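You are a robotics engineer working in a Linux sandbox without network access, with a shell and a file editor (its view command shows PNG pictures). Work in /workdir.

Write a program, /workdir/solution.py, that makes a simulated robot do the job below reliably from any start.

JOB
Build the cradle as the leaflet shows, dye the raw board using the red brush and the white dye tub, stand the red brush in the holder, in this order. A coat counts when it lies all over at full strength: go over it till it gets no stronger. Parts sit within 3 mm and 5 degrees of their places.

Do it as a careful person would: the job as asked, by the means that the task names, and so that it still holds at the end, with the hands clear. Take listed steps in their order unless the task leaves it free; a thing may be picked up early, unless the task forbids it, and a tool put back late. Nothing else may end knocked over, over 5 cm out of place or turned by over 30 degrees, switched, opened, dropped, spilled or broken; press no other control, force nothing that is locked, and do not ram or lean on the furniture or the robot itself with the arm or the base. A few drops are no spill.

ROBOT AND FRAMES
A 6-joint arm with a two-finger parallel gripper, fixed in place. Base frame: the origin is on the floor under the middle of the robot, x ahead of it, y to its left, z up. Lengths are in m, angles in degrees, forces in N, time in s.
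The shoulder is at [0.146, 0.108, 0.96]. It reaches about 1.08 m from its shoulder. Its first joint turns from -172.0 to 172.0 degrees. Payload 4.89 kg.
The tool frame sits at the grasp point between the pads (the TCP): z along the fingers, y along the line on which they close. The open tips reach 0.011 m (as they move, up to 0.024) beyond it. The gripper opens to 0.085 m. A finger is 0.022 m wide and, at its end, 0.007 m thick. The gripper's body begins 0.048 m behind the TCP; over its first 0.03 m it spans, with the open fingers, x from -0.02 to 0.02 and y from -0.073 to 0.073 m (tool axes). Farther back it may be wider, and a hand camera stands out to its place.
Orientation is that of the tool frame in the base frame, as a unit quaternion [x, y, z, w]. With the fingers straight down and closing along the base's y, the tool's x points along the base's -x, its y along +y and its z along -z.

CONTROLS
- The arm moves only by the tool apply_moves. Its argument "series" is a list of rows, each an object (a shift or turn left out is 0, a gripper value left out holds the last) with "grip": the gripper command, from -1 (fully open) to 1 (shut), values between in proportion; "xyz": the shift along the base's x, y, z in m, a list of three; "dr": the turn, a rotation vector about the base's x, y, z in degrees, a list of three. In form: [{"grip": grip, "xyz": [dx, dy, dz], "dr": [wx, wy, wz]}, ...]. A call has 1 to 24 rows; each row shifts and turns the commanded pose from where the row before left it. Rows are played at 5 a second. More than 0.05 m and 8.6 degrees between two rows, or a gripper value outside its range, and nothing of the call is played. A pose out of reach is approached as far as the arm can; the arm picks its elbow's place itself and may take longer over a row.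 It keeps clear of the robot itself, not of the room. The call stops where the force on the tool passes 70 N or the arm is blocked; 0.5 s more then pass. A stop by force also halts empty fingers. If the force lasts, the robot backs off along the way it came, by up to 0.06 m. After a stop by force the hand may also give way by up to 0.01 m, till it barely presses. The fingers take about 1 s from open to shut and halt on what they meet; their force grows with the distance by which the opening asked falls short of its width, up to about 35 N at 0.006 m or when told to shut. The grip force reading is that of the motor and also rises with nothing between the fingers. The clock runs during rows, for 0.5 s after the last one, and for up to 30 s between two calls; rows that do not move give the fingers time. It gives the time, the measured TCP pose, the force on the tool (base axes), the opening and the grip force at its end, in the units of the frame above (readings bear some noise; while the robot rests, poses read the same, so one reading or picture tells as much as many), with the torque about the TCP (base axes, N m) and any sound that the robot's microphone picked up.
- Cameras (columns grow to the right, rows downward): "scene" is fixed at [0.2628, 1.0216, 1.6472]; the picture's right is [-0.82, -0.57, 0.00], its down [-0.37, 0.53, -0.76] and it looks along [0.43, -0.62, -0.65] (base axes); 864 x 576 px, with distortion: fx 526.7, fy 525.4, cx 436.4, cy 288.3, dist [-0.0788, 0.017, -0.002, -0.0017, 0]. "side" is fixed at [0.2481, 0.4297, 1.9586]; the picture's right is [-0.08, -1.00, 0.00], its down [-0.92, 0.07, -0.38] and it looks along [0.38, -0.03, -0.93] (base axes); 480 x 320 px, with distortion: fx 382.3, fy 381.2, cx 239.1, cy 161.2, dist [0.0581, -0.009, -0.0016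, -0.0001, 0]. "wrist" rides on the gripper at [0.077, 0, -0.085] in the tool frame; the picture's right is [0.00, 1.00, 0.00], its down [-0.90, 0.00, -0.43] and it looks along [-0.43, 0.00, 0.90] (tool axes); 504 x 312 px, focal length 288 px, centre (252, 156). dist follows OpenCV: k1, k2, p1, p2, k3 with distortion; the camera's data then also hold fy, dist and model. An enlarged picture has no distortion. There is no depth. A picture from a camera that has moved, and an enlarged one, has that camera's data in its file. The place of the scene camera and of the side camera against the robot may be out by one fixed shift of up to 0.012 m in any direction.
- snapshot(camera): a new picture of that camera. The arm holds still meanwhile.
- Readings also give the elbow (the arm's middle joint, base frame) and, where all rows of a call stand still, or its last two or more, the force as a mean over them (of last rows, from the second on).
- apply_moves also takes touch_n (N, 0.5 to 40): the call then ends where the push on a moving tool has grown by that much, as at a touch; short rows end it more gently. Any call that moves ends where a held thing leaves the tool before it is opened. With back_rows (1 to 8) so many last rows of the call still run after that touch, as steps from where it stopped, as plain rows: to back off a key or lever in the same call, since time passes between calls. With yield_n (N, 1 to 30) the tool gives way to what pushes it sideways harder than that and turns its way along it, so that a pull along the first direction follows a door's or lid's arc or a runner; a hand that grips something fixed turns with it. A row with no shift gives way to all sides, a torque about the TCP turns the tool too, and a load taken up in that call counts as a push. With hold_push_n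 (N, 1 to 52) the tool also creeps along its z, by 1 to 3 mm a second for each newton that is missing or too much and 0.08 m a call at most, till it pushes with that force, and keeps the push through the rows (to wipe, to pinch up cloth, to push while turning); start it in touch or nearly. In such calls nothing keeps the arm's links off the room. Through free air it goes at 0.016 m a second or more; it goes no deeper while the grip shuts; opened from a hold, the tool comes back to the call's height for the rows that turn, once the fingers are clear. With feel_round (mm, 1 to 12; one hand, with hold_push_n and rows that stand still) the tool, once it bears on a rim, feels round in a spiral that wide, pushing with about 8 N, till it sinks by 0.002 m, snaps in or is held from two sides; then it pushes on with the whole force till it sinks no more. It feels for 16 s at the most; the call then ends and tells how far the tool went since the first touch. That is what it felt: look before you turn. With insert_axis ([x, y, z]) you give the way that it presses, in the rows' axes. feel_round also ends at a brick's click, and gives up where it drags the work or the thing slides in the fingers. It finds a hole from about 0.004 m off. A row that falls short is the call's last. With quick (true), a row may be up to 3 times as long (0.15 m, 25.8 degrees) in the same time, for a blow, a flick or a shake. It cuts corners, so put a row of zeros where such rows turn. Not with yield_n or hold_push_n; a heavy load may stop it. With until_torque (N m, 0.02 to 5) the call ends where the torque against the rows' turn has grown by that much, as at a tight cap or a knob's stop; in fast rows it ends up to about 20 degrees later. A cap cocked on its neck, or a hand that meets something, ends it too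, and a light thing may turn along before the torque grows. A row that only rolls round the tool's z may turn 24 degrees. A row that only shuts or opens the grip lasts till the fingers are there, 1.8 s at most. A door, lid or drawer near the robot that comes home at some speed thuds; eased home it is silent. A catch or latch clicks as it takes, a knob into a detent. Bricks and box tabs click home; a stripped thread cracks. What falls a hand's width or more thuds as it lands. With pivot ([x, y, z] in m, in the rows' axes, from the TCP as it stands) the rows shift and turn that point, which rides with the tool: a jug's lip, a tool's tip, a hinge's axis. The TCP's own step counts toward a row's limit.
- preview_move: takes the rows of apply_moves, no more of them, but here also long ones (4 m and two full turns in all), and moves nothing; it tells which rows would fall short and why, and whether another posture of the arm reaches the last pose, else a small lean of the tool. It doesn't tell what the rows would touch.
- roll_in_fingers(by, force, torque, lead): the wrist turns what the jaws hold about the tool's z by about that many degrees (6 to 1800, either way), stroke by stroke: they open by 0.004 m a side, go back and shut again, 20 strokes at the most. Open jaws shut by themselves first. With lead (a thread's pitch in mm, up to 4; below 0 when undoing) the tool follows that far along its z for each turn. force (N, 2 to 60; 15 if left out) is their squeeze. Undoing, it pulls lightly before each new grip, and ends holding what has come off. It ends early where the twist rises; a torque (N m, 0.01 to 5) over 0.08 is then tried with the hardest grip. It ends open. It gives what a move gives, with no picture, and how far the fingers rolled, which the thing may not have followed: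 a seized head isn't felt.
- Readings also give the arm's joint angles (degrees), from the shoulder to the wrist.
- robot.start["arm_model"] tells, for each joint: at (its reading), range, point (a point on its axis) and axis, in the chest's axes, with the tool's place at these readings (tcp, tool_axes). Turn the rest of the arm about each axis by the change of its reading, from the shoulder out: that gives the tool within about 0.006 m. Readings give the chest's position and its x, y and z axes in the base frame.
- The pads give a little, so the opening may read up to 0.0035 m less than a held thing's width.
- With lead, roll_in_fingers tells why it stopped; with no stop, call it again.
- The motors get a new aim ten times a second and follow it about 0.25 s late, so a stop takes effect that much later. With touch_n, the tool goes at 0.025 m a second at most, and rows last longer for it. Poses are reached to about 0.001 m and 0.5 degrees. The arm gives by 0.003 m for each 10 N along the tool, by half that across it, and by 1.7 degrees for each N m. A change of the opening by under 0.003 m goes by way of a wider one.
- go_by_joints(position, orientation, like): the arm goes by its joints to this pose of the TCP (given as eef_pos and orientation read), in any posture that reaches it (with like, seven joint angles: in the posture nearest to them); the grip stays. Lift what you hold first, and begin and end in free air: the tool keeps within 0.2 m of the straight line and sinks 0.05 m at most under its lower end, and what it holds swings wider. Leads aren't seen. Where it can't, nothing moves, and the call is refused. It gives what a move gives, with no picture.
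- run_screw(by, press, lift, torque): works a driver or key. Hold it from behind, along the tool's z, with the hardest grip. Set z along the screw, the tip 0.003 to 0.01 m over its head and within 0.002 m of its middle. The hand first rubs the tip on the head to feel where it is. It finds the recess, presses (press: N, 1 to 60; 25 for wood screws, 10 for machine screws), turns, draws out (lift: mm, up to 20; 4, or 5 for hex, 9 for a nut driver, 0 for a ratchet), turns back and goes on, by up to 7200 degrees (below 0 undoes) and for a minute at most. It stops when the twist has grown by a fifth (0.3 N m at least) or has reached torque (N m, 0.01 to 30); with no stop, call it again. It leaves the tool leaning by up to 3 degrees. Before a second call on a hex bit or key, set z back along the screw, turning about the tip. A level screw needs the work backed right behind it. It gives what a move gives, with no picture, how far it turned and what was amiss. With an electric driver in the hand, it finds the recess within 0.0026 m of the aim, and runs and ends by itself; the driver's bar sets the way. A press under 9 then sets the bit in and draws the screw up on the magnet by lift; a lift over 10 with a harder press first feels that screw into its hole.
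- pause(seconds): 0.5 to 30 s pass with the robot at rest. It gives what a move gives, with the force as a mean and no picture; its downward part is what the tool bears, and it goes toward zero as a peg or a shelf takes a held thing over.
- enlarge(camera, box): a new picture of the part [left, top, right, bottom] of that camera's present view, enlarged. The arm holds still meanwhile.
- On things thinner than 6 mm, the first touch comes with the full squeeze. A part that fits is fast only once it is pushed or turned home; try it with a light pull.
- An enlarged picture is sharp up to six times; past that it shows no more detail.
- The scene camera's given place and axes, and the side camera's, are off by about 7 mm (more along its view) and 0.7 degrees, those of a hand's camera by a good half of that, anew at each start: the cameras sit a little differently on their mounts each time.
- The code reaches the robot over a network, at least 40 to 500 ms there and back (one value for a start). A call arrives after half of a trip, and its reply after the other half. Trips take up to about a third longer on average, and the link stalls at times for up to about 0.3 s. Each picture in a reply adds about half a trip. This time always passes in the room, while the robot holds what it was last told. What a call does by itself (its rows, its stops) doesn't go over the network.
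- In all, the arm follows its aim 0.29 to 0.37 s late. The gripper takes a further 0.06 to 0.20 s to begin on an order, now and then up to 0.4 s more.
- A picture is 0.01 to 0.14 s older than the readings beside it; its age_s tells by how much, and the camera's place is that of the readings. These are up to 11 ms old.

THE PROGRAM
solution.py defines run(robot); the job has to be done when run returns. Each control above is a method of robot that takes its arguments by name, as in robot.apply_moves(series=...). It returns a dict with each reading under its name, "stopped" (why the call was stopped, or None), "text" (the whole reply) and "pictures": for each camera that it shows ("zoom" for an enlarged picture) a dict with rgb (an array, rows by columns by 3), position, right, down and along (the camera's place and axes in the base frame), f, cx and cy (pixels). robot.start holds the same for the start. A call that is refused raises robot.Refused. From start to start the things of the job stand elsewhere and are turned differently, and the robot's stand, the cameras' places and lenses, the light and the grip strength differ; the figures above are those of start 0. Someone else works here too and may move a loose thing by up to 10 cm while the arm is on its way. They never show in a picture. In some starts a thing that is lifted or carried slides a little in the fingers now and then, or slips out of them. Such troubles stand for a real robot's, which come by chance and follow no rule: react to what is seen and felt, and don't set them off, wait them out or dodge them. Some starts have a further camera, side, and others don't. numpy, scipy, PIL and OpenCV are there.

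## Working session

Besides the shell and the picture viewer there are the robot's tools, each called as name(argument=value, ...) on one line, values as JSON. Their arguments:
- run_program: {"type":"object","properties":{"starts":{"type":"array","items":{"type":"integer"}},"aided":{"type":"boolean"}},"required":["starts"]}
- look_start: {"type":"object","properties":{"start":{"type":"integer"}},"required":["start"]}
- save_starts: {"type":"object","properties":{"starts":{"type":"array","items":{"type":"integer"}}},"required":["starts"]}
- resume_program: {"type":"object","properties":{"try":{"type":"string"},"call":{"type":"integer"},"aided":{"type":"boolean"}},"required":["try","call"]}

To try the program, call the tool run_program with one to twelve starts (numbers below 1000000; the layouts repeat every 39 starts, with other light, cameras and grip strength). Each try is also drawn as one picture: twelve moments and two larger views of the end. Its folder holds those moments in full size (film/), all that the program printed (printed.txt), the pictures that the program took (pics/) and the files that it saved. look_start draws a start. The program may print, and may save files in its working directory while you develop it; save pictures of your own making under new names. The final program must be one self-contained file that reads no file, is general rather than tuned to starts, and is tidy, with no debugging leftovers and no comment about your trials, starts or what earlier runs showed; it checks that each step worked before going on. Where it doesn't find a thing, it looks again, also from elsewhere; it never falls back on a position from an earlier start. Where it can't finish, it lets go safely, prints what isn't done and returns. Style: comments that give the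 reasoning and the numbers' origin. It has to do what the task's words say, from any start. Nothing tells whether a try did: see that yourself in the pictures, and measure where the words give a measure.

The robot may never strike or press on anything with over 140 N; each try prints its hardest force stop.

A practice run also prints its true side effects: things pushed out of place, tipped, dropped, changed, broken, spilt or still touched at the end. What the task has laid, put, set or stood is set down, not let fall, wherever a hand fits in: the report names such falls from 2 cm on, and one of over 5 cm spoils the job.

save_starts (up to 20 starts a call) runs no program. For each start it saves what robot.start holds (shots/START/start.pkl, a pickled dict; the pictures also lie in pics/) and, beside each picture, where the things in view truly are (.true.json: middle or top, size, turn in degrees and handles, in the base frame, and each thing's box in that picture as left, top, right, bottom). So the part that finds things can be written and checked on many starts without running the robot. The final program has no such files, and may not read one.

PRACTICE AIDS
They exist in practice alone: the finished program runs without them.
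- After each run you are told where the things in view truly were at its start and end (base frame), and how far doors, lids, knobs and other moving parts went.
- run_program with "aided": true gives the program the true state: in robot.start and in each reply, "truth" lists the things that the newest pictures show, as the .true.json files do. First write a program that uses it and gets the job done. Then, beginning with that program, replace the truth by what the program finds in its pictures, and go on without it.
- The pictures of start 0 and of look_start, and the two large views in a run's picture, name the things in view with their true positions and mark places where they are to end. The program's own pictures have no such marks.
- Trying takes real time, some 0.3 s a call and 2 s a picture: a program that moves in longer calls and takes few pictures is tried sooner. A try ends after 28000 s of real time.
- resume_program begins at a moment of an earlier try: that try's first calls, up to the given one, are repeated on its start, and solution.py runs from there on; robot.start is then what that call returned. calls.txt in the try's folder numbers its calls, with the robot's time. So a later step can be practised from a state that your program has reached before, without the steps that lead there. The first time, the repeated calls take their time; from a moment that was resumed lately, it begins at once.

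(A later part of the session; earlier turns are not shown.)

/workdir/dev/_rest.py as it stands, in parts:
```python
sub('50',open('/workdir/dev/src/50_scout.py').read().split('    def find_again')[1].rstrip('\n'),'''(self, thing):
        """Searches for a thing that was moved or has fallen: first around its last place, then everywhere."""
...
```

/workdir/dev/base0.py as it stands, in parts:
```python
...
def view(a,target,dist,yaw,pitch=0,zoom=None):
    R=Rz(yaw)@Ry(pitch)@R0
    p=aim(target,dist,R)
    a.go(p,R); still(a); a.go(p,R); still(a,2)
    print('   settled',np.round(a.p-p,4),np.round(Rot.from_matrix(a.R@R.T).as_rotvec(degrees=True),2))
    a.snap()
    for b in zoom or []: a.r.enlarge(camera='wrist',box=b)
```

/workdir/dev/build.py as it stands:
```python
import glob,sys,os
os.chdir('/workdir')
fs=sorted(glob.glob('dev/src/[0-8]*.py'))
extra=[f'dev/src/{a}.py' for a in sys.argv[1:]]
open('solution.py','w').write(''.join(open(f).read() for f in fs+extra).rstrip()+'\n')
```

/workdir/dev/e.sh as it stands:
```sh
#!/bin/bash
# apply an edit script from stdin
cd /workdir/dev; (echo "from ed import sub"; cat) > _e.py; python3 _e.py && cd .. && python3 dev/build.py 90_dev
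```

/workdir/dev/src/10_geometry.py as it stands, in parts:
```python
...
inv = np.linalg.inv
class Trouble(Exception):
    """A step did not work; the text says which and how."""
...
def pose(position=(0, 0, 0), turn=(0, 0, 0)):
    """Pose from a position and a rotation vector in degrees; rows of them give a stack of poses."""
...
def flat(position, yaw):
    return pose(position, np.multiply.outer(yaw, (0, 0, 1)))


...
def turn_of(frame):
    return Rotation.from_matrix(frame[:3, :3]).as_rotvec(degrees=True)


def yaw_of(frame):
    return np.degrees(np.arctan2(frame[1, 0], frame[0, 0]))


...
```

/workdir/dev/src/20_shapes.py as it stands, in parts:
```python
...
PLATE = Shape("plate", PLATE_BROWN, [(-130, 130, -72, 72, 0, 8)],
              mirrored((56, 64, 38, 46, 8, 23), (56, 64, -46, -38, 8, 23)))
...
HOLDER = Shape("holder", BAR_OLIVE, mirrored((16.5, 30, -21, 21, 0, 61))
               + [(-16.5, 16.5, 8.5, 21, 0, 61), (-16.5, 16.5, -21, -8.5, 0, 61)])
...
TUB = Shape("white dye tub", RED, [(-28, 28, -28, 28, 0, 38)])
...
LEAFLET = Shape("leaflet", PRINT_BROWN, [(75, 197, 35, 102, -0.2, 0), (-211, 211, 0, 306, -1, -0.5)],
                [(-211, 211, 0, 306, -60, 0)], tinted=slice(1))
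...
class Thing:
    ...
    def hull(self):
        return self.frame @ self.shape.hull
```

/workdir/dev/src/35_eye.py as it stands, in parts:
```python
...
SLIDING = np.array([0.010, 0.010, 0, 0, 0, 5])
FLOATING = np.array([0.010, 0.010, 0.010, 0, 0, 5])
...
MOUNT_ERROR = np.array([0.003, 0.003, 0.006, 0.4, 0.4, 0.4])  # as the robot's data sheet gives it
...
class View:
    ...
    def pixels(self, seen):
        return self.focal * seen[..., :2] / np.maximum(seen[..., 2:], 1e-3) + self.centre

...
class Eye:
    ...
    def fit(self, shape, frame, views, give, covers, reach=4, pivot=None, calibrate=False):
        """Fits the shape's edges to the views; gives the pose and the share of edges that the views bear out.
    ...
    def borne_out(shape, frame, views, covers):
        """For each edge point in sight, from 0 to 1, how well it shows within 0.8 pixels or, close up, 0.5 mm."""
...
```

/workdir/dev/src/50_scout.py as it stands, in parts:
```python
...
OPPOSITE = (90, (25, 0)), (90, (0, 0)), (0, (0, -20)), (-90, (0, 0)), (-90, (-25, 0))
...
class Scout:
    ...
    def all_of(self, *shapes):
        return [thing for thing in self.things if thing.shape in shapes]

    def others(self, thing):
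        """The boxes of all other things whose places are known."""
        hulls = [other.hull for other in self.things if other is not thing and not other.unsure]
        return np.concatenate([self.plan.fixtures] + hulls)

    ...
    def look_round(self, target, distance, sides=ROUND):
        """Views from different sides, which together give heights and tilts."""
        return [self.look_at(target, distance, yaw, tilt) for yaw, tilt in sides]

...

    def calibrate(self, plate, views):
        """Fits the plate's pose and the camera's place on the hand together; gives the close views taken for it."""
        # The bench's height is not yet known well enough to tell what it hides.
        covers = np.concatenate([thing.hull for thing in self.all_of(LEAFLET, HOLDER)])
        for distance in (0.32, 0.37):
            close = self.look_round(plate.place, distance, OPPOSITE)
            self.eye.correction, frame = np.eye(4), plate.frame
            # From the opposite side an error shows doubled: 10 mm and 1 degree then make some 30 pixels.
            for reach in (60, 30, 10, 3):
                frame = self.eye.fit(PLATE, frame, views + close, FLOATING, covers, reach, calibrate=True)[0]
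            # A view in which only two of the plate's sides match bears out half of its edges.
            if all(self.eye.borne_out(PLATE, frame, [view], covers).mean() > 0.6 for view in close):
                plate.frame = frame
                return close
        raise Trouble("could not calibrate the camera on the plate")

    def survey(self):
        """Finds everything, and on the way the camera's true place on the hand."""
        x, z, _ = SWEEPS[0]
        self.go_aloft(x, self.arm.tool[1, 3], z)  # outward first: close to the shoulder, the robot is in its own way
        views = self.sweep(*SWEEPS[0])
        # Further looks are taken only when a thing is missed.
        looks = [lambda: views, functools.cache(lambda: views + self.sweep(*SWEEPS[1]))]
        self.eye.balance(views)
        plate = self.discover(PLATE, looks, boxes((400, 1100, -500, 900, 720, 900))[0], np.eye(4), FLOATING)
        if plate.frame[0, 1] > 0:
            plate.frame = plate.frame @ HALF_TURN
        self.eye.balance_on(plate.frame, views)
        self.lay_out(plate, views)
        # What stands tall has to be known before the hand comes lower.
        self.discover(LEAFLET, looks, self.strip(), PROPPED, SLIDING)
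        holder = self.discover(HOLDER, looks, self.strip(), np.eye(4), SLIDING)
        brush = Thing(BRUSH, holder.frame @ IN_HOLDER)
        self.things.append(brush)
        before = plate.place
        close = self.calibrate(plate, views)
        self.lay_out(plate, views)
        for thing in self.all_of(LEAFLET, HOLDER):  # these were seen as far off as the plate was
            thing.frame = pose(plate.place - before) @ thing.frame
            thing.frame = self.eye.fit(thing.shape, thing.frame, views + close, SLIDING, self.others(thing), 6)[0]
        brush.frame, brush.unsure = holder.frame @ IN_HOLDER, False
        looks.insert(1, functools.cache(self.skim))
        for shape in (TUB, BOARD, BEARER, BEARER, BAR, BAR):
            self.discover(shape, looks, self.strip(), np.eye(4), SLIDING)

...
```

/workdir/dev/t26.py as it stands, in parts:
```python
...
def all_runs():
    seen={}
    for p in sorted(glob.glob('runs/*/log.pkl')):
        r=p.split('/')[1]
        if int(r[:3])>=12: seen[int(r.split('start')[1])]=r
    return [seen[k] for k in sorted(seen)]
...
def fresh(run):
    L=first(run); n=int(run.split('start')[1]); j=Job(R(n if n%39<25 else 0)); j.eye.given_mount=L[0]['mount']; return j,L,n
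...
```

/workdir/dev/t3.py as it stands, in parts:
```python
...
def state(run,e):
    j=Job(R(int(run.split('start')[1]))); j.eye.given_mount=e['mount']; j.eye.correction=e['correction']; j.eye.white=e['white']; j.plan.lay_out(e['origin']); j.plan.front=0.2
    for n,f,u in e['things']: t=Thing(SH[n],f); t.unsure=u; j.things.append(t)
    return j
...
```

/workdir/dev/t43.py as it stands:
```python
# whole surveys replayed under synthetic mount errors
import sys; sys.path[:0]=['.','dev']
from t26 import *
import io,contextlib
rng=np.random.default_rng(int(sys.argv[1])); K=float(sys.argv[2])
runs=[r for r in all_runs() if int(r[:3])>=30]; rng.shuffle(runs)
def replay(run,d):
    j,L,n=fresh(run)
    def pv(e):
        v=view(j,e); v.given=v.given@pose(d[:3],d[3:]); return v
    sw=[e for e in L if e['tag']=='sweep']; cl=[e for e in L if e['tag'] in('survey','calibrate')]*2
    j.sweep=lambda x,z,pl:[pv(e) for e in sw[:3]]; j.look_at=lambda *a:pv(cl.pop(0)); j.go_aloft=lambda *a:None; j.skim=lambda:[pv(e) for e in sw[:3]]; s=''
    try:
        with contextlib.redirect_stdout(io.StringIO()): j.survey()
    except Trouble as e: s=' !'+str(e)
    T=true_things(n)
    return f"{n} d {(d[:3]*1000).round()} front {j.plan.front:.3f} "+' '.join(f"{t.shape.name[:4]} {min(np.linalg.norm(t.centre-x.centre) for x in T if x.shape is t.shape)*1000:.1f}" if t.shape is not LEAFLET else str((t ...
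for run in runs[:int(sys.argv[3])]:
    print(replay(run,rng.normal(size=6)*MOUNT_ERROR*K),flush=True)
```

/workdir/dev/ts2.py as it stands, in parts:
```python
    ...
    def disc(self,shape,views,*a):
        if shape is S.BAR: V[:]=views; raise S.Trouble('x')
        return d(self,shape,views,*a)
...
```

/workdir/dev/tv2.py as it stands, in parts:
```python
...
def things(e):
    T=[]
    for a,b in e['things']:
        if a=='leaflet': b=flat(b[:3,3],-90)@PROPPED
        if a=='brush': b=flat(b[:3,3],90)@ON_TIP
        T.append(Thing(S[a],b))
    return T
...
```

```bash
cd /workdir && cat > dev/t44.py <<'EOF'
# margins of the uncalibrated finds (plate, leaflet, holder), with the true mount error replaced by a drawn one
import sys; sys.path[:0]=['.','dev']
from t26 import *
rng=np.random.default_rng(int(sys.argv[1])); K=float(sys.argv[2])
runs=[r for r in all_runs() if int(r[:3])>=30]; rng.shuffle(runs)
for run in runs[:int(sys.argv[3])]:
    j,L,n=fresh(run)
    if [e['tag'] for e in L[:8]]!=['sweep']*3+['survey']*5: continue
    j=state(run,L[7]); V=[view(j,x) for x in L[:8]]
    plate=j.things[0]; covers=np.concatenate([t.hull for t in j.all_of(LEAFLET,HOLDER)]); f=plate.frame
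    for reach in (30,20,10,3): f,b=j.eye.fit(PLATE,f,V,FLOATING,covers,reach,calibrate=True)
    true=f; C=j.eye.correction; G=[v.given@C for v in V]; s=f'{n:4d}'
    TT=[(t.shape,j.eye.fit(t.shape,pose((true-plate.frame)[:3,3])@t.frame,V,SLIDING,covers[:0],6)[0]) for t in j.all_of(LEAFLET,HOLDER)]
    for k in range(3):
        d=rng.normal(size=6)*MOUNT_ERROR*K
        D=pose(d[:3],d[3:]) if k else inv(C)
        for v,g in zip(V,G): v.given=g@D
        j.eye.correction=np.eye(4); f0=V[1].given@inv(G[1])@true; f0=flat(f0[:3,3],yaw_of(f0))
        for reach in (6,3): f0,b=j.eye.fit(PLATE,f0,V[:3],FLOATING,covers[:0],reach)
        s+=f' | {turn_of(D).round(1)} {b:.2f}'
        for sh,f in TT:
            f=pose((f0-true)[:3,3])@f
            for reach in (6,6,3): f,b=j.eye.fit(sh,f,V[:3],SLIDING,covers[:0],reach)
            s+=f' {b:.2f}'
    print(s,flush=True)
EOF
export OMP_NUM_THREADS=1 OPENBLAS_NUM_THREADS=1; pkill -f t43.py; cat dev/o1.txt | tail -5
timeout 560 python3 dev/t44.py 2 1 40
```

```text
431 d [ 0. -3.  4.] front 0.000  !did not find the plate
476 d [ -7. -11.   6.] front 0.205 plat 0.9 [770. 502.] hold 1.1 red  1.0 whit 1.1 boar 1.1 bear 1.0 bear 0.7 nail 0.8 nail 1.2
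474 d [ 3. -4. -5.] front 0.190 plat 1.0 [695. 509.] hold 1.2 red  1.1 whit 2.2 boar 1.5 bear 0.9 bear 1.5 nail 0.9 nail 1.1
368 d [ 1. -1. -8.] front 0.200 plat 0.9 [769. 651.] hold 0.7 red  0.5 whit 1.6 boar 0.7 bear 0.9 bear 0.7 nail 0.9 nail 1.1
485 d [-5. -5. 13.] front 0.205 plat 1.6 [768. 650.] hold 2.1 red  2.1 whit 2.7 boar 1.4 bear 1.5 bear 1.7 nail 1.6 nail 2.1
  78 | [0.2 0.3 0.1] 0.88 0.72 0.84 | [ 0.3 -0.4 -0.6] 0.57 0.60 0.69 | [ 0.6 -0.  -0.3] 0.71 0.66 0.82
 218 | [ 0.3 -0.3  0.1] 0.94 0.82 0.82 | [ 0.4 -0.  -0.3] 0.75 0.79 0.74 | [ 0.5 -0.3  0.6] 0.65 0.70 0.65
 480 | [-0.3  0.  -0.1] 0.84 0.81 0.84 | [-0.6 -0.1  0.2] 0.81 0.79 0.83 | [ 0.1 -0.2  0.7] 0.60 0.59 0.68
 440 | [0.  0.1 0.1] 0.92 0.76 0.82 | [ 0.3  0.  -0.3] 0.75 0.77 0.76 | [ 0.3 -0.3 -0.2] 0.84 0.77 0.75
  86 | [-0.  -0.1 -0.4] 0.66 0.71 0.76 | [ 0.8 -0.   0.2] 0.78 0.74 0.80 | [-0.2  0.1 -0.6] 0.54 0.60 0.71
 452 | [-0.2  0.1 -0. ] 0.94 0.77 0.80 | [ 0.  -0.1  0.1] 0.88 0.77 0.78 | [-0.5 -0.3 -0.1] 0.93 0.74 0.72
 294 | [ 0.1 -0.4  0.2] 0.77 0.68 0.79 | [ 0.1 -0.4  0.4] 0.62 0.64 0.72 | [-0.5  0.5  0.3] 0.80 0.71 0.79
 478 | [-0.5  0.1 -0.2] 0.78 0.71 0.84 | [ 0.1  0.3 -0.1] 0.87 0.80 0.85 | [ 0.1 -0.4  0.6] 0.63 0.62 0.71
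 290 | [ 0.2 -0.2 -0. ] 0.95 0.74 0.84 | [-0.1  0.5  0.1] 0.92 0.75 0.81 | [ 0.2  0.1 -0.4] 0.72 0.72 0.78
 357 | [ 0.1  0.1 -0.2] 0.72 0.67 0.80 | [-0.2 -0.7  0.4] 0.66 0.57 0.61 | [ 0.9  0.4 -0.2] 0.69 0.63 0.77
   7 | [-0.2 -0.1  0.5] 0.66 0.72 0.79 | [ 0.3 -0.3 -0.5] 0.65 0.73 0.66 | [-0.1  0.3 -0.5] 0.73 0.75 0.79
 249 | [ 0.1  0.2 -0.3] 0.71 0.76 0.77 | [ 0.2 -0.5 -0.1] 0.71 0.78 0.76 | [-0.6 -0.4 -0.3] 0.67 0.72 0.74
  10 | [-0.1  0.5  0.5] 0.60 0.66 0.72 | [-0.5  0.3  0.3] 0.68 0.69 0.81 | [-0.8 -0.4 -0.4] 0.66 0.69 0.76
 473 | [ 0.3 -0.  -0.5] 0.61 0.65 0.76 | [-0.3  0.3  0.6] 0.50 0.60 0.65 | [ 0.6  0.5 -0.2] 0.72 0.68 0.83
  83 | [-0. -0.  0.] 0.92 0.78 0.86 | [-0.5 -0.7  0.2] 0.72 0.69 0.83 | [ 0.2 -0.4  0.1] 0.86 0.73 0.85
  97 | [-0.  -0.3 -0.1] 0.95 0.84 0.86 | [-0.   0.1 -0.4] 0.67 0.81 0.78 | [ 0.8 -0.1 -0.4] 0.67 0.79 0.76
 282 | [-0.2  0.2  0.2] 0.76 0.65 0.81 | [ 0.4 -0.5  0.6] 0.65 0.58 0.72 | [ 0.1 -0.4  0. ] 0.85 0.66 0.85
 237 | [-0.  -0.4  0.4] 0.71 0.63 0.76 | [-0.   0.   0.2] 0.87 0.69 0.84 | [ 0.5 -0.   0.2] 0.82 0.66 0.83
 448 | [-0.  -0.3  0. ] 0.95 0.85 0.79 | [ 0.1 -0.1  0.4] 0.67 0.74 0.71 | [-0.4 -0.2 -0.4] 0.64 0.72 0.69
 330 | [-0.1  0.  -0.3] 0.74 0.72 0.77 | [-0.3 -0.8  0. ] 0.83 0.62 0.75 | [ 0.2 -0.2  0. ] 0.93 0.78 0.83
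 283 | [-0.1 -0.1 -0.1] 0.91 0.76 0.85 | [-0.6 -0.3  0. ] 0.88 0.71 0.83 | [-0.2  0.1 -0.1] 0.90 0.76 0.85
  23 | [-0.1  0.  -0.3] 0.66 0.76 0.67 | [-0.2 -0.4 -0.8] 0.60 0.59 0.56 | [-0.5 -0.3 -0.1] 0.88 0.75 0.71
 483 | [-0.1  0.7 -0. ] 0.81 0.80 0.82 | [-0.2  0.2  0.1] 0.89 0.80 0.84 | [ 0.3  0.2 -0.2] 0.82 0.82 0.85
  88 | [ 0.2 -0.3 -0.2] 0.85 0.82 0.81 | [-0.3 -0.   0.1] 0.90 0.80 0.86 | [ 0.3  0.1 -0.1] 0.87 0.80 0.85
 449 | [-0.3 -0.1  0.3] 0.68 0.69 0.72 | [-0.1  0.2 -1. ] 0.45 0.59 0.69 | [-0.3 -0.2  0.6] 0.56 0.59 0.67
   8 | [ 0.1  0.1 -0.5] 0.59 0.61 0.70 | [-0.2 -0.2 -0.5] 0.57 0.62 0.68 | [-0.3 -0.6  0.1] 0.73 0.68 0.78
  92 | [0.1 0.4 0.2] 0.88 0.68 0.71 | [-0.7  0.6  0.1] 0.88 0.66 0.68 | [0.1 0.3 0.3] 0.75 0.67 0.65
 445 | [0.3 0.1 0.4] 0.65 0.71 0.79 | [-0.   0.1  0.8] 0.57 0.59 0.66 | [-0.2  0.2 -0.3] 0.79 0.76 0.87
  18 | [ 0.1  0.1 -0.4] 0.71 0.71 0.83 | [0.2 0.2 0.6] 0.59 0.61 0.67 | [ 0.6 -0.2  0.1] 0.86 0.78 0.86
1004 | [-0.   0.1  0. ] 0.91 0.74 0.85 | [-0.2 -0.5  0.5] 0.63 0.62 0.69 | [-0.6 -0.6 -0.1] 0.86 0.59 0.77
 120 | [ 0.3 -0.  -0.3] 0.77 0.67 0.80 | [ 1.  -0.5 -0.1] 0.82 0.67 0.85 | [ 0.6  0.1 -0.7] 0.55 0.56 0.72
 436 | [-0.2 -0.1 -0.1] 0.94 0.81 0.85 | [0.7 0.1 0.7] 0.55 0.64 0.68 | [ 0.3 -0.1 -0.2] 0.85 0.81 0.84
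   6 | [-0.1 -0.2  0.3] 0.68 0.70 0.74 | [ 0.2 -0.3  0.3] 0.67 0.70 0.73 | [ 0.1  0.4 -0. ] 0.83 0.75 0.80
 433 | [ 0.1 -0.2  0.2] 0.85 0.79 0.82 | [ 0.2 -0.  -0.2] 0.79 0.80 0.80 | [-0.4 -0.3  0.7] 0.56 0.62 0.67
 177 | [-0.4 -0.1  0.5] 0.57 0.58 0.66 | [ 0.5 -0.2  0.1] 0.80 0.63 0.77 | [-0.  -0.2  0.5] 0.58 0.57 0.66
 178 | [-0.2  0.4 -0. ] 0.91 0.79 0.82 | [-0.  -0.6 -0.1] 0.86 0.79 0.82 | [-0.2  0.5  0.6] 0.53 0.55 0.61
 485 | [ 0.2 -0.2  0.1] 0.89 0.74 0.85 | [0.5 0.1 0.3] 0.78 0.64 0.72 | [ 0.  -0.3  0.1] 0.83 0.73 0.82
 476 | [-0.1  0.3  0.3] 0.76 0.69 0.75 | [ 0.  -0.1 -0.3] 0.80 0.74 0.83 | [ 0.4 -0.1 -0.4] 0.64 0.71 0.79
 471 | [-0.3 -0.1 -0.2] 0.88 0.71 0.86 | [ 0.1 -0.3 -0.2] 0.88 0.69 0.87 | [-0.3  0.4 -0.2] 0.81 0.71 0.84
   5 | [-0.3 -0.3  0.1] 0.78 0.73 0.81 | [ 0.1 -0.   0.9] 0.46 0.44 0.63 | [ 0.4 -0.1  0.2] 0.77 0.73 0.80
```

```bash
cd /workdir && dev/e.sh <<'EOF'
sub('20', '''PLATE.hull = PLATE.hull[1:]  # its dowels alone: the planner counts the plate itself to the bench
''', '''PLATE.hull = PLATE.hull[1:]  # its dowels alone: the planner counts the plate itself to the bench
PLATE.enough = 0.25  # it is found with the camera not yet calibrated, when one view in three may be all that fits
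''')
sub('50', '''        if plate.frame[0, 1] > 0:
''', '''        for reach in (10, 3):  # a first calibration, so that these views at least agree with each other
            plate.frame = self.eye.fit(PLATE, plate.frame, views, FLOATING, self.others(plate), reach,
                                       calibrate=True)[0]
        if plate.frame[0, 1] > 0:
''')
EOF
export OMP_NUM_THREADS=1 OPENBLAS_NUM_THREADS=1
sed -i 's/^    T=true_things(n)$/    T=true_things(n)/' dev/t43.py
python3 - <<'EOF'
s=open('dev/t43.py').read()
s=s.replace("    try:\n","    D=j.discover\n    def disc(sh,*a):\n        if sh is TUB: raise Trouble('')\n        return D(sh,*a)\n    j.discover=disc\n    try:\n").replace("d {(d[:3]*1000).round()}","d {(d[:3]*1000).round()} {d[3:].round(1)}")
open('dev/t43.py','w').write(s)
EOF
(timeout 560 python3 dev/t43.py 1 1.5 30 > dev/o1.txt 2>&1 &) ; timeout 560 python3 dev/t43.py 2 2 30 > dev/o2.txt 2>&1; sleep 5; cat dev/o1.txt dev/o2.txt
```

```text
81 d [ 4.  1. -7.] [ 0.4 -0.3  0.5] front 0.185 plat 1.5 [719. 600.] hold 1.3 red  1.5 !
436 d [-5.  4. -0.] [-0.7 -0.2  0. ] front 0.205 plat 1.0 [870. 552.] hold 0.8 red  0.7 !
282 d [  1.  -4. -10.] [ 0.1 -0.3  0.1] front 0.200 plat 1.3 [750. 611.] hold 1.2 red  1.1 !
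79 d [ 3. -7.  2.] [ 0.7 -0.2 -0.5] front 0.185 plat 1.0 [699. 558.] hold 1.1 red  1.1 !
480 d [3. 1. 8.] [-0.2 -0.9 -0.1] front 0.205 plat 1.0 [870. 551.] hold 1.0 red  1.1 !
8 d [-2.  3.  2.] [-1.  -0.7  0.5] front 0.205 plat 0.6 [770. 502.] hold 0.8 red  0.7 !
442 d [ 3. -3. -0.] [0.3 0.3 0.5] front 0.205 plat 0.9 [805. 508.] hold 0.9 red  0.8 !
482 d [ 1. -0. -2.] [ 0.6 -1.4 -0.1] front 0.205 plat 1.4 [805. 659.] hold 1.5 red  1.4 !
453 d [ 0. -6.  3.] [-0.4  0.5 -0.1] front 0.205 plat 0.9 [821. 551.] hold 1.0 red  1.0 !
80 d [3. 5. 3.] [-0.5 -0.9  1.1] front 0.205 plat 1.2 [819. 601.] hold 1.5 red  1.5 !
87 d [-1. -3.  1.] [-0.1  0.5  0. ] front 0.205 plat 1.2 [749. 611.] hold 0.6 red  0.5 !
431 d [ 0. -3.  4.] [-0.6  0.4  0.9] front 0.205 plat 1.4 [820. 600.] hold 1.5 red  1.7 !
476 d [ -7. -11.   6.] [ 1.5 -0.6 -0.8] front 0.205 plat 0.9 [770. 502.] hold 1.1 red  1.0 !
474 d [ 3. -4. -5.] [-0.2  0.3 -0.2] front 0.190 plat 1.0 [695. 509.] hold 1.1 red  1.1 !
368 d [ 1. -1. -8.] [-0.2 -0.6  0. ] front 0.200 plat 0.9 [769. 651.] hold 0.6 red  0.5 !
485 d [-5. -5. 13.] [-0.  -0.   0.3] front 0.205 plat 1.6 [768. 650.] hold 2.1 red  2.1 !
91 d [-2. -1.  4.] [ 0.2 -0.7  0.5] front 0.205 plat 0.7 [806. 508.] hold 1.0 red  0.9 !
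330 d [-3. -5. -8.] [-0.2  1.  -0.7] front 0.205 plat 1.6 [821. 450.] hold 1.9 red  1.9 !
5 d [  1. -10.  -0.] [ 0.5 -0.1 -0.4] front 0.205 plat 1.5 [808. 497.] hold 2.2 red  2.2 !
448 d [1. 3. 6.] [ 1.2  0.1 -0.4] front 0.205 plat 1.6 [859. 604.] hold 1.4 red  1.4 !
211 d [-1. -0.  1.] [-0.   0.1 -1. ] front 0.205 plat 0.6 [870. 449.] hold 0.6 red  0.7 !
249 d [  4.  -3. -11.] [0.4 0.8 0.3] front 0.205 plat 1.6 [820. 552.] hold 1.0 red  0.9 !
177 d [ 1. -4. 26.] [ 0.5 -0.7 -0.5] front 0.190 plat 0.9 [713. 647.] hold 0.7 red  0.6 !
283 d [ 0. -7.  2.] [-0.3  0.7  0.6] front 0.205 plat 0.9 [806. 501.] hold 0.9 red  0.8 !
357 d [-12.   0. -15.] [0.7 0.1 0.3] front 0.180 plat 1.0 [694. 510.] hold 0.7 red  0.6 !
452 d [-5.  8. 18.] [-0.6  0.2 -0.4] front 0.205 plat 0.2 [867. 651.] hold 0.6 red  0.7 !
95 d [-0. -6. 17.] [-0.6 -0.2  0.3] front 0.205 plat 1.1 [769. 651.] hold 1.0 red  1.1 !
433 d [-3. -1. -5.] [-0.1 -0.7 -0.3] front 0.205 plat 1.1 [870. 550.] hold 0.7 red  0.9 !
78 d [-1. -2.  1.] [-0.2  0.5 -0.2] front 0.180 plat 0.9 [719. 651.] hold 0.9 red  0.7 !
218 d [-1. -3. -5.] [-0.8  0.3 -0.7] front 0.205 plat 1.5 [866. 652.] hold 1.5 red  1.5 !
78 d [ 6. 14.  3.] [-0.2 -0.6  0.5] front 0.180 plat 0.9 [719. 651.] hold 0.8 red  0.7 !
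218 d [-1. -1. -1.] [ 0.5 -0.9 -1.2] front 0.205 plat 1.5 [866. 652.] hold 1.5 red  1.5 !
480 d [-15.   7.   1.] [ 1.2 -0.  -0.6] front 0.205 plat 1.0 [870. 551.] hold 0.9 red  1.0 !
440 d [  3.  -0. -15.] [-0.7  1.4  0.3] front 0.205 plat 0.8 [820. 651.] hold 0.7 red  0.7 !
86 d [ 2. -2. -8.] [ 0.7 -0.1 -0.6] front 0.205 plat 1.7 [770. 500.] hold 1.6 red  1.8 !
452 d [-1. -5.  2.] [ 0.9 -0.7  1.1] front 0.205 plat 0.2 [867. 651.] hold 0.6 red  0.7 !
294 d [ -4.   1. -10.] [-0.2  0.  -0.3] front 0.195 plat 1.2 [713. 647.] hold 1.3 red  1.2 !
478 d [ -4.  -4. -10.] [-1.3 -0.2  0.3] front 0.205 plat 1.1 [806. 500.] hold 0.8 red  0.9 !
290 d [ 5.  4. 29.] [ 0.3 -0.4  1.5] front 0.205 plat 0.7 [770. 650.] hold 0.6 red  0.8 !
357 d [ -6.   6. -11.] [ 0.3 -1.6  0.7] front 0.180 plat 1.0 [694. 510.] hold 0.7 red  0.6 !
7 d [-1. -6. 20.] [ 0.6  0.  -0.6] front 0.205 plat 1.4 [870. 552.] hold 1.4 red  1.4 !
249 d [-0. -1.  9.] [ 0.6 -0.5 -0.4] front 0.205 plat 1.6 [820. 552.] hold 0.9 red  0.9 !
10 d [-3. -8. -7.] [-0.1  0.6  1.1] front 0.205 plat 1.6 [805. 501.] hold 1.7 red  1.6 !
473 d [-5.  3. -5.] [ 1.7 -0.   0.4] front 0.205 plat 0.9 [806. 496.] hold 0.6 red  0.8 !
83 d [-6. -5.  2.] [-0.3  0.3 -1.2] front 0.205 plat 0.9 [807. 497.] hold 1.1 red  0.9 !
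97 d [ 4. -5. 21.] [-0.2  0.9 -1.1] front 0.205 plat 0.6 [861. 604.] hold 0.7 red  0.6 !
282 d [ 3. -5. -6.] [ 0.  -0.3  0.2] front 0.200 plat 1.3 [750. 611.] hold 1.2 red  1.2 !
237 d [ 4.  4. -1.] [-1.1 -0.6 -0.2] front 0.195 plat 1.1 [719. 600.] hold 0.9 red  1.1 !
448 d [-13.   5.  -3.] [-0.2  0.8  0.5] front 0.205 plat 1.6 [859. 604.] hold 1.5 red  1.4 !
330 d [ 1. -6.  4.] [ 0.3 -0.7  0.8] front 0.205 plat 1.6 [821. 450.] hold 1.9 red  1.9 !
283 d [  3. -12.   1.] [-1.   0.9  0.6] front 0.205 plat 0.9 [806. 501.] hold 1.0 red  0.9 !
23 d [-7. -5.  1.] [-0.2  1.2  0.6] front 0.205 plat 1.5 [866. 650.] hold 1.5 red  1.7 !
483 d [ -2.   3. -24.] [ 0.2  0.7 -0.1] front 0.205 plat 1.2 [821. 550.] hold 1.2 red  1.3 !
88 d [-4.  3. 24.] [ 0.2 -0.9  1.2] front 0.205 plat 1.1 [806. 501.] hold 1.0 red  1.0 !
449 d [-11.   3.  -7.] [ 0.7 -0.7  1.1] front 0.205 plat 1.2 [772. 551.] hold 1.9 red  2.0 !
8 d [  2. -10. -24.] [-0.3  1.   0.1] front 0.205 plat 0.6 [770. 502.] hold 0.7 red  0.5 !
92 d [ 0. -1.  9.] [ 0.3  0.2 -0.8] front 0.205 plat 1.3 [806. 657.] hold 1.7 red  1.8 !
445 d [  7.   8. -16.] [ 1.8  0.6 -0.4] front 0.205 plat 1.2 [870. 452.] hold 1.3 red  1.1 !
18 d [-11.   4.   7.] [-0.5 -1.4  0.9] front 0.205 plat 1.1 [819. 451.] hold 1.0 red  0.9 !
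1004 d [-4. -3. 34.] [ 1.7  0.8 -0.4] front 0.205 plat 1.6 [751. 657.] hold 1.5 red  1.5 !
```

```bash
cd /workdir && grep -n "fixtures" dev/src/40_plan.py | head; sed -n 1,112p dev/src/10_geometry.py
```

```text
76:        self.fixtures = self.ground = self.keep_out = boxes((0, 2000, -2000, 2000, 0, 1))
88:        self.fixtures = np.concatenate([raised(self.ground, -0.010), clutter])
93:        return np.concatenate([self.fixtures, self.keep_out] + hulls)
"""Builds the nail cradle, dyes the raw board on it and stands the brush in its holder.

Everything is found in the hand camera's pictures: roughly by its tint, then finely by fitting a model's edges.
The camera's place on the hand is first calibrated on the cradle's base plate, which also gives the frame for
the parts' seats. The program then keeps a pose for each thing and always does the next step that this state
calls for. So a thing that was moved, has slipped or did not go in is looked for again and the step repeated.
"""
import contextlib
import copy
import functools
import itertools

import cv2
import numpy as np
from scipy.spatial.transform import Rotation

MM = 0.001
inv = np.linalg.inv


class Trouble(Exception):
    """A step did not work; the text says which and how."""


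class NoWay(Trouble):
    """There is no pose or route for what was asked."""


# ---------------------------------------------------------------- geometry
# A pose is a 4 x 4 matrix. A box is the 4 x 4 matrix that maps the cube [-1, 1]^3 onto it,
# so that `pose @ boxes` moves boxes.

def pose(position=(0, 0, 0), turn=(0, 0, 0)):
    """Pose from a position and a rotation vector in degrees; rows of them give a stack of poses."""
    result = np.zeros(np.broadcast_shapes(np.shape(position), np.shape(turn))[:-1] + (4, 4))
    result[..., :3, :3] = Rotation.from_rotvec(turn, degrees=True).as_matrix()
    result[..., :3, 3] = position
    result[..., 3, 3] = 1
    return result


def flat(position, yaw):
    return pose(position, np.multiply.outer(yaw, (0, 0, 1)))


def raised(frame, height):
    return pose((0, 0, height)) @ frame


def apply(frame, points):
    moved = np.atleast_2d(points) @ np.swapaxes(frame[..., :3, :3], -1, -2) + frame[..., None, :3, 3]
    return moved if np.ndim(points) > 1 else moved[..., 0, :]


def turn_of(frame):
    return Rotation.from_matrix(frame[:3, :3]).as_rotvec(degrees=True)


def yaw_of(frame):
    return np.degrees(np.arctan2(frame[1, 0], frame[0, 0]))


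def wrap(angle):
    return (angle + 180) % 360 - 180


def unit(vectors):
    return vectors / np.maximum(np.linalg.norm(vectors, axis=-1, keepdims=True), 1e-12)


def boxes(*spans):
    """Boxes from spans (x0, x1, y0, y1, z0, z1) in mm."""
    spans = np.reshape(spans, (-1, 3, 2)) * MM
    result = np.tile(np.eye(4), (len(spans), 1, 1))
    result[:, range(3), range(3)] = abs(spans[:, :, 1] - spans[:, :, 0]) / 2
    result[:, :3, 3] = spans.mean(axis=2)
    return result


def gaps(these, those):
    """For each of these boxes a lower bound of its distance to all of those (separating axes)."""
    apart = those[None, :, :3, 3] - these[:, None, :3, 3]
    extent = abs(these[:, :3, :3]).sum(2)[:, None] + abs(those[:, :3, :3]).sum(2)[None]
    gap = (abs(apart) - extent).max(2)
    i, j = np.nonzero(gap < 0.04)  # farther pairs need no closer test
    a, b = these[i, :3, :3], those[j, :3, :3]
    edges_a, edges_b = a.transpose(0, 2, 1), b.transpose(0, 2, 1)
    crossed = np.cross(edges_a[:, :, None], edges_b[:, None]).reshape(-1, 9, 3)
    axes = unit(np.concatenate([edges_a, edges_b, crossed], axis=1))
    along = abs(axes @ apart[i, j, :, None])[..., 0] - abs(axes @ a).sum(2) - abs(axes @ b).sum(2)
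    along[np.linalg.norm(axes, axis=2) < 0.5] = -np.inf  # parallel edges give no axis
    gap[i, j] = np.maximum(gap[i, j], along.max(1))
    return gap.min(1)


def blocked(eye, points, solid):
    """Which points are hidden from the eye by one of the boxes."""
    to_cube = inv(solid)
    origin = apply(to_cube, eye)
    ray = np.einsum("bij,nj->nbi", to_cube[:, :3, :3], points - eye) + 1e-12
    one, other = (-1 - origin) / ray, (1 - origin) / ray
    enter, leave = np.minimum(one, other).max(2), np.maximum(one, other).min(2)
    return ((enter < np.minimum(leave, 1)) & (leave > 0)).any(1)


def swollen(solid, by):
    """The boxes, larger by that much on every side."""
    result = solid.copy()
    result[:, :3, :3] *= 1 + by / np.linalg.norm(solid[:, :3, :3], axis=1, keepdims=True)
    return result
```

```bash
cd /workdir && python3 - <<'EOF'
p='dev/src/50_scout.py'; s=open(p).read()
a=s.index('    def calibrate(self'); b=s.index('    def survey(self):')
s=s[:a]+'''    def fit_mount(self, plate, views, reaches):
        """Fits the camera's place on the hand together with the plate's pose, and gives that."""
        # The bench's height is not yet known well enough to tell what it hides.
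        covers = np.concatenate([thing.hull for thing in self.all_of(PLATE, LEAFLET, HOLDER)])
        for reach in reaches:
            plate = self.eye.fit(PLATE, plate, views, FLOATING, covers, reach, calibrate=True)[0]
        return plate, min(self.eye.borne_out(PLATE, plate, [view], covers).sum() for view in views[-5:])

    def calibrate(self, plate, views):
        """Calibrates the camera on the plate, till views from all sides agree; gives these views."""
        rough = self.eye.correction
        for distance in (0.32, 0.37):
            close = self.look_round(plate.place, distance, OPPOSITE)
            # From the opposite side an error shows doubled: 10 mm and 1 degree then make some 30 pixels.
            frame = self.fit_mount(plate.frame, views + close, (60, 30, 10, 3))
            # A view in which only two of the plate's sides match bears out half of its edges.
            if all(self.eye.borne_out(PLATE, frame, [view], self.uprights()).mean() > 0.6 for view in close):
                plate.frame = frame
                return close
            self.eye.correction = rough
        raise Trouble("could not calibrate the camera on the plate")

'''+s[b:]
a=s.index('    def fit_mount(self'); b=s.index('    def calibrate(self')
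s=s[:a]+'''    def uprights(self):
        """What may hide the plate's edges, without the bench, whose height is not yet known well enough."""
        return np.concatenate([thing.hull for thing in self.all_of(PLATE, LEAFLET, HOLDER)])

    def fit_mount(self, frame, views, reaches):
        """Fits the camera's place on the hand together with the plate's pose, and gives that pose."""
        for reach in reaches:
            frame = self.eye.fit(PLATE, frame, views, FLOATING, self.uprights(), reach, calibrate=True)[0]
        return frame

'''+s[b:]
a=s.index('        for reach in (10, 3):  # a first'); b=s.index('        if plate.frame[0, 1] > 0:')
s=s[:a]+'''        plate.frame = self.fit_mount(plate.frame, views, (10, 3))  # so that these views at least agree
'''+s[b:]
open(p,'w').write(s)
EOF
python3 dev/build.py 90_dev; export OMP_NUM_THREADS=1 OPENBLAS_NUM_THREADS=1
(timeout 560 python3 dev/t43.py 3 1.5 8 > dev/o1.txt 2>&1 &) ; timeout 560 python3 dev/t43.py 2 2 9 > dev/o2.txt 2>&1; sleep 5; cat dev/o1.txt dev/o2.txt; cat dev/sm.sh
```

```text
0 d [-1. -4.  5.] [ 0.3 -0.1 -0.5] front 0.185 plat 0.7 [720. 652.] hold 0.6 red  0.6 !
323 d [  1. -11.   6.] [ 0.3 -1.   0. ] front 0.205 plat 1.1 [821. 650.] hold 1.1 red  1.3 !
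436 d [ -4.   3. -18.] [-0.5  0.4  0.7] front 0.205 plat 1.0 [870. 552.] hold 0.8 red  0.8 !
249 d [-10.  -2.   3.] [-0.4  1.  -0.7] front 0.205 plat 1.6 [820. 552.] hold 1.0 red  0.9 !
91 d [ 2. -5. 13.] [-0.  -0.2 -1. ] front 0.205 plat 0.7 [806. 508.] hold 0.9 red  0.9 !
83 d [8. 3. 7.] [ 0.7  0.2 -0.4] front 0.205 plat 0.9 [807. 497.] hold 1.0 red  0.9 !
4 d [-4. -4. 12.] [-0.9 -0.4 -0.2] front 0.205 plat 0.6 [871. 551.] hold 1.3 red  1.4 !
330 d [  1.   3. -11.] [-1.  -0.   0.7] front 0.205 plat 1.6 [821. 450.] hold 1.8 red  1.8 !
78 d [ 6. 14.  3.] [-0.2 -0.6  0.5] front 0.180 plat 0.9 [719. 651.] hold 0.8 red  0.7 !
218 d [-1. -1. -1.] [ 0.5 -0.9 -1.2] front 0.205 plat 1.5 [866. 652.] hold 1.5 red  1.5 !
480 d [-15.   7.   1.] [ 1.2 -0.  -0.6] front 0.205 plat 1.0 [870. 551.] hold 0.9 red  1.0 !
440 d [  3.  -0. -15.] [-0.7  1.4  0.3] front 0.205 plat 0.8 [820. 651.] hold 0.7 red  0.7 !
86 d [ 2. -2. -8.] [ 0.7 -0.1 -0.6] front 0.205 plat 1.7 [770. 500.] hold 1.6 red  1.8 !
452 d [-1. -5.  2.] [ 0.9 -0.7  1.1] front 0.205 plat 0.2 [867. 651.] hold 0.6 red  0.7 !
294 d [ -4.   1. -10.] [-0.2  0.  -0.3] front 0.195 plat 1.2 [713. 647.] hold 1.3 red  1.2 !
478 d [ -4.  -4. -10.] [-1.3 -0.2  0.3] front 0.205 plat 1.1 [806. 500.] hold 0.7 red  0.9 !
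290 d [ 5.  4. 29.] [ 0.3 -0.4  1.5] front 0.205 plat 0.7 [770. 650.] hold 0.6 red  0.8 !
#!/bin/bash
# short story of runs
for r in "$@"; do echo "== $r"; grep -E "DROP|Setback|^take|found|leaflet|caught|felt|shove|Done|Not done|Error" runs/$r/log.txt | sed 's/  */ /g; s/nail bar/bar/g; s/Setback: /!/; s/ roll 0//; s/ w 0\.0[0-9]* / /; s/it slipped out of the fingers/slip/; s/ F \[.*//' | cut -c1-${W:-84} | uniq | head -${N:-60}; done
```

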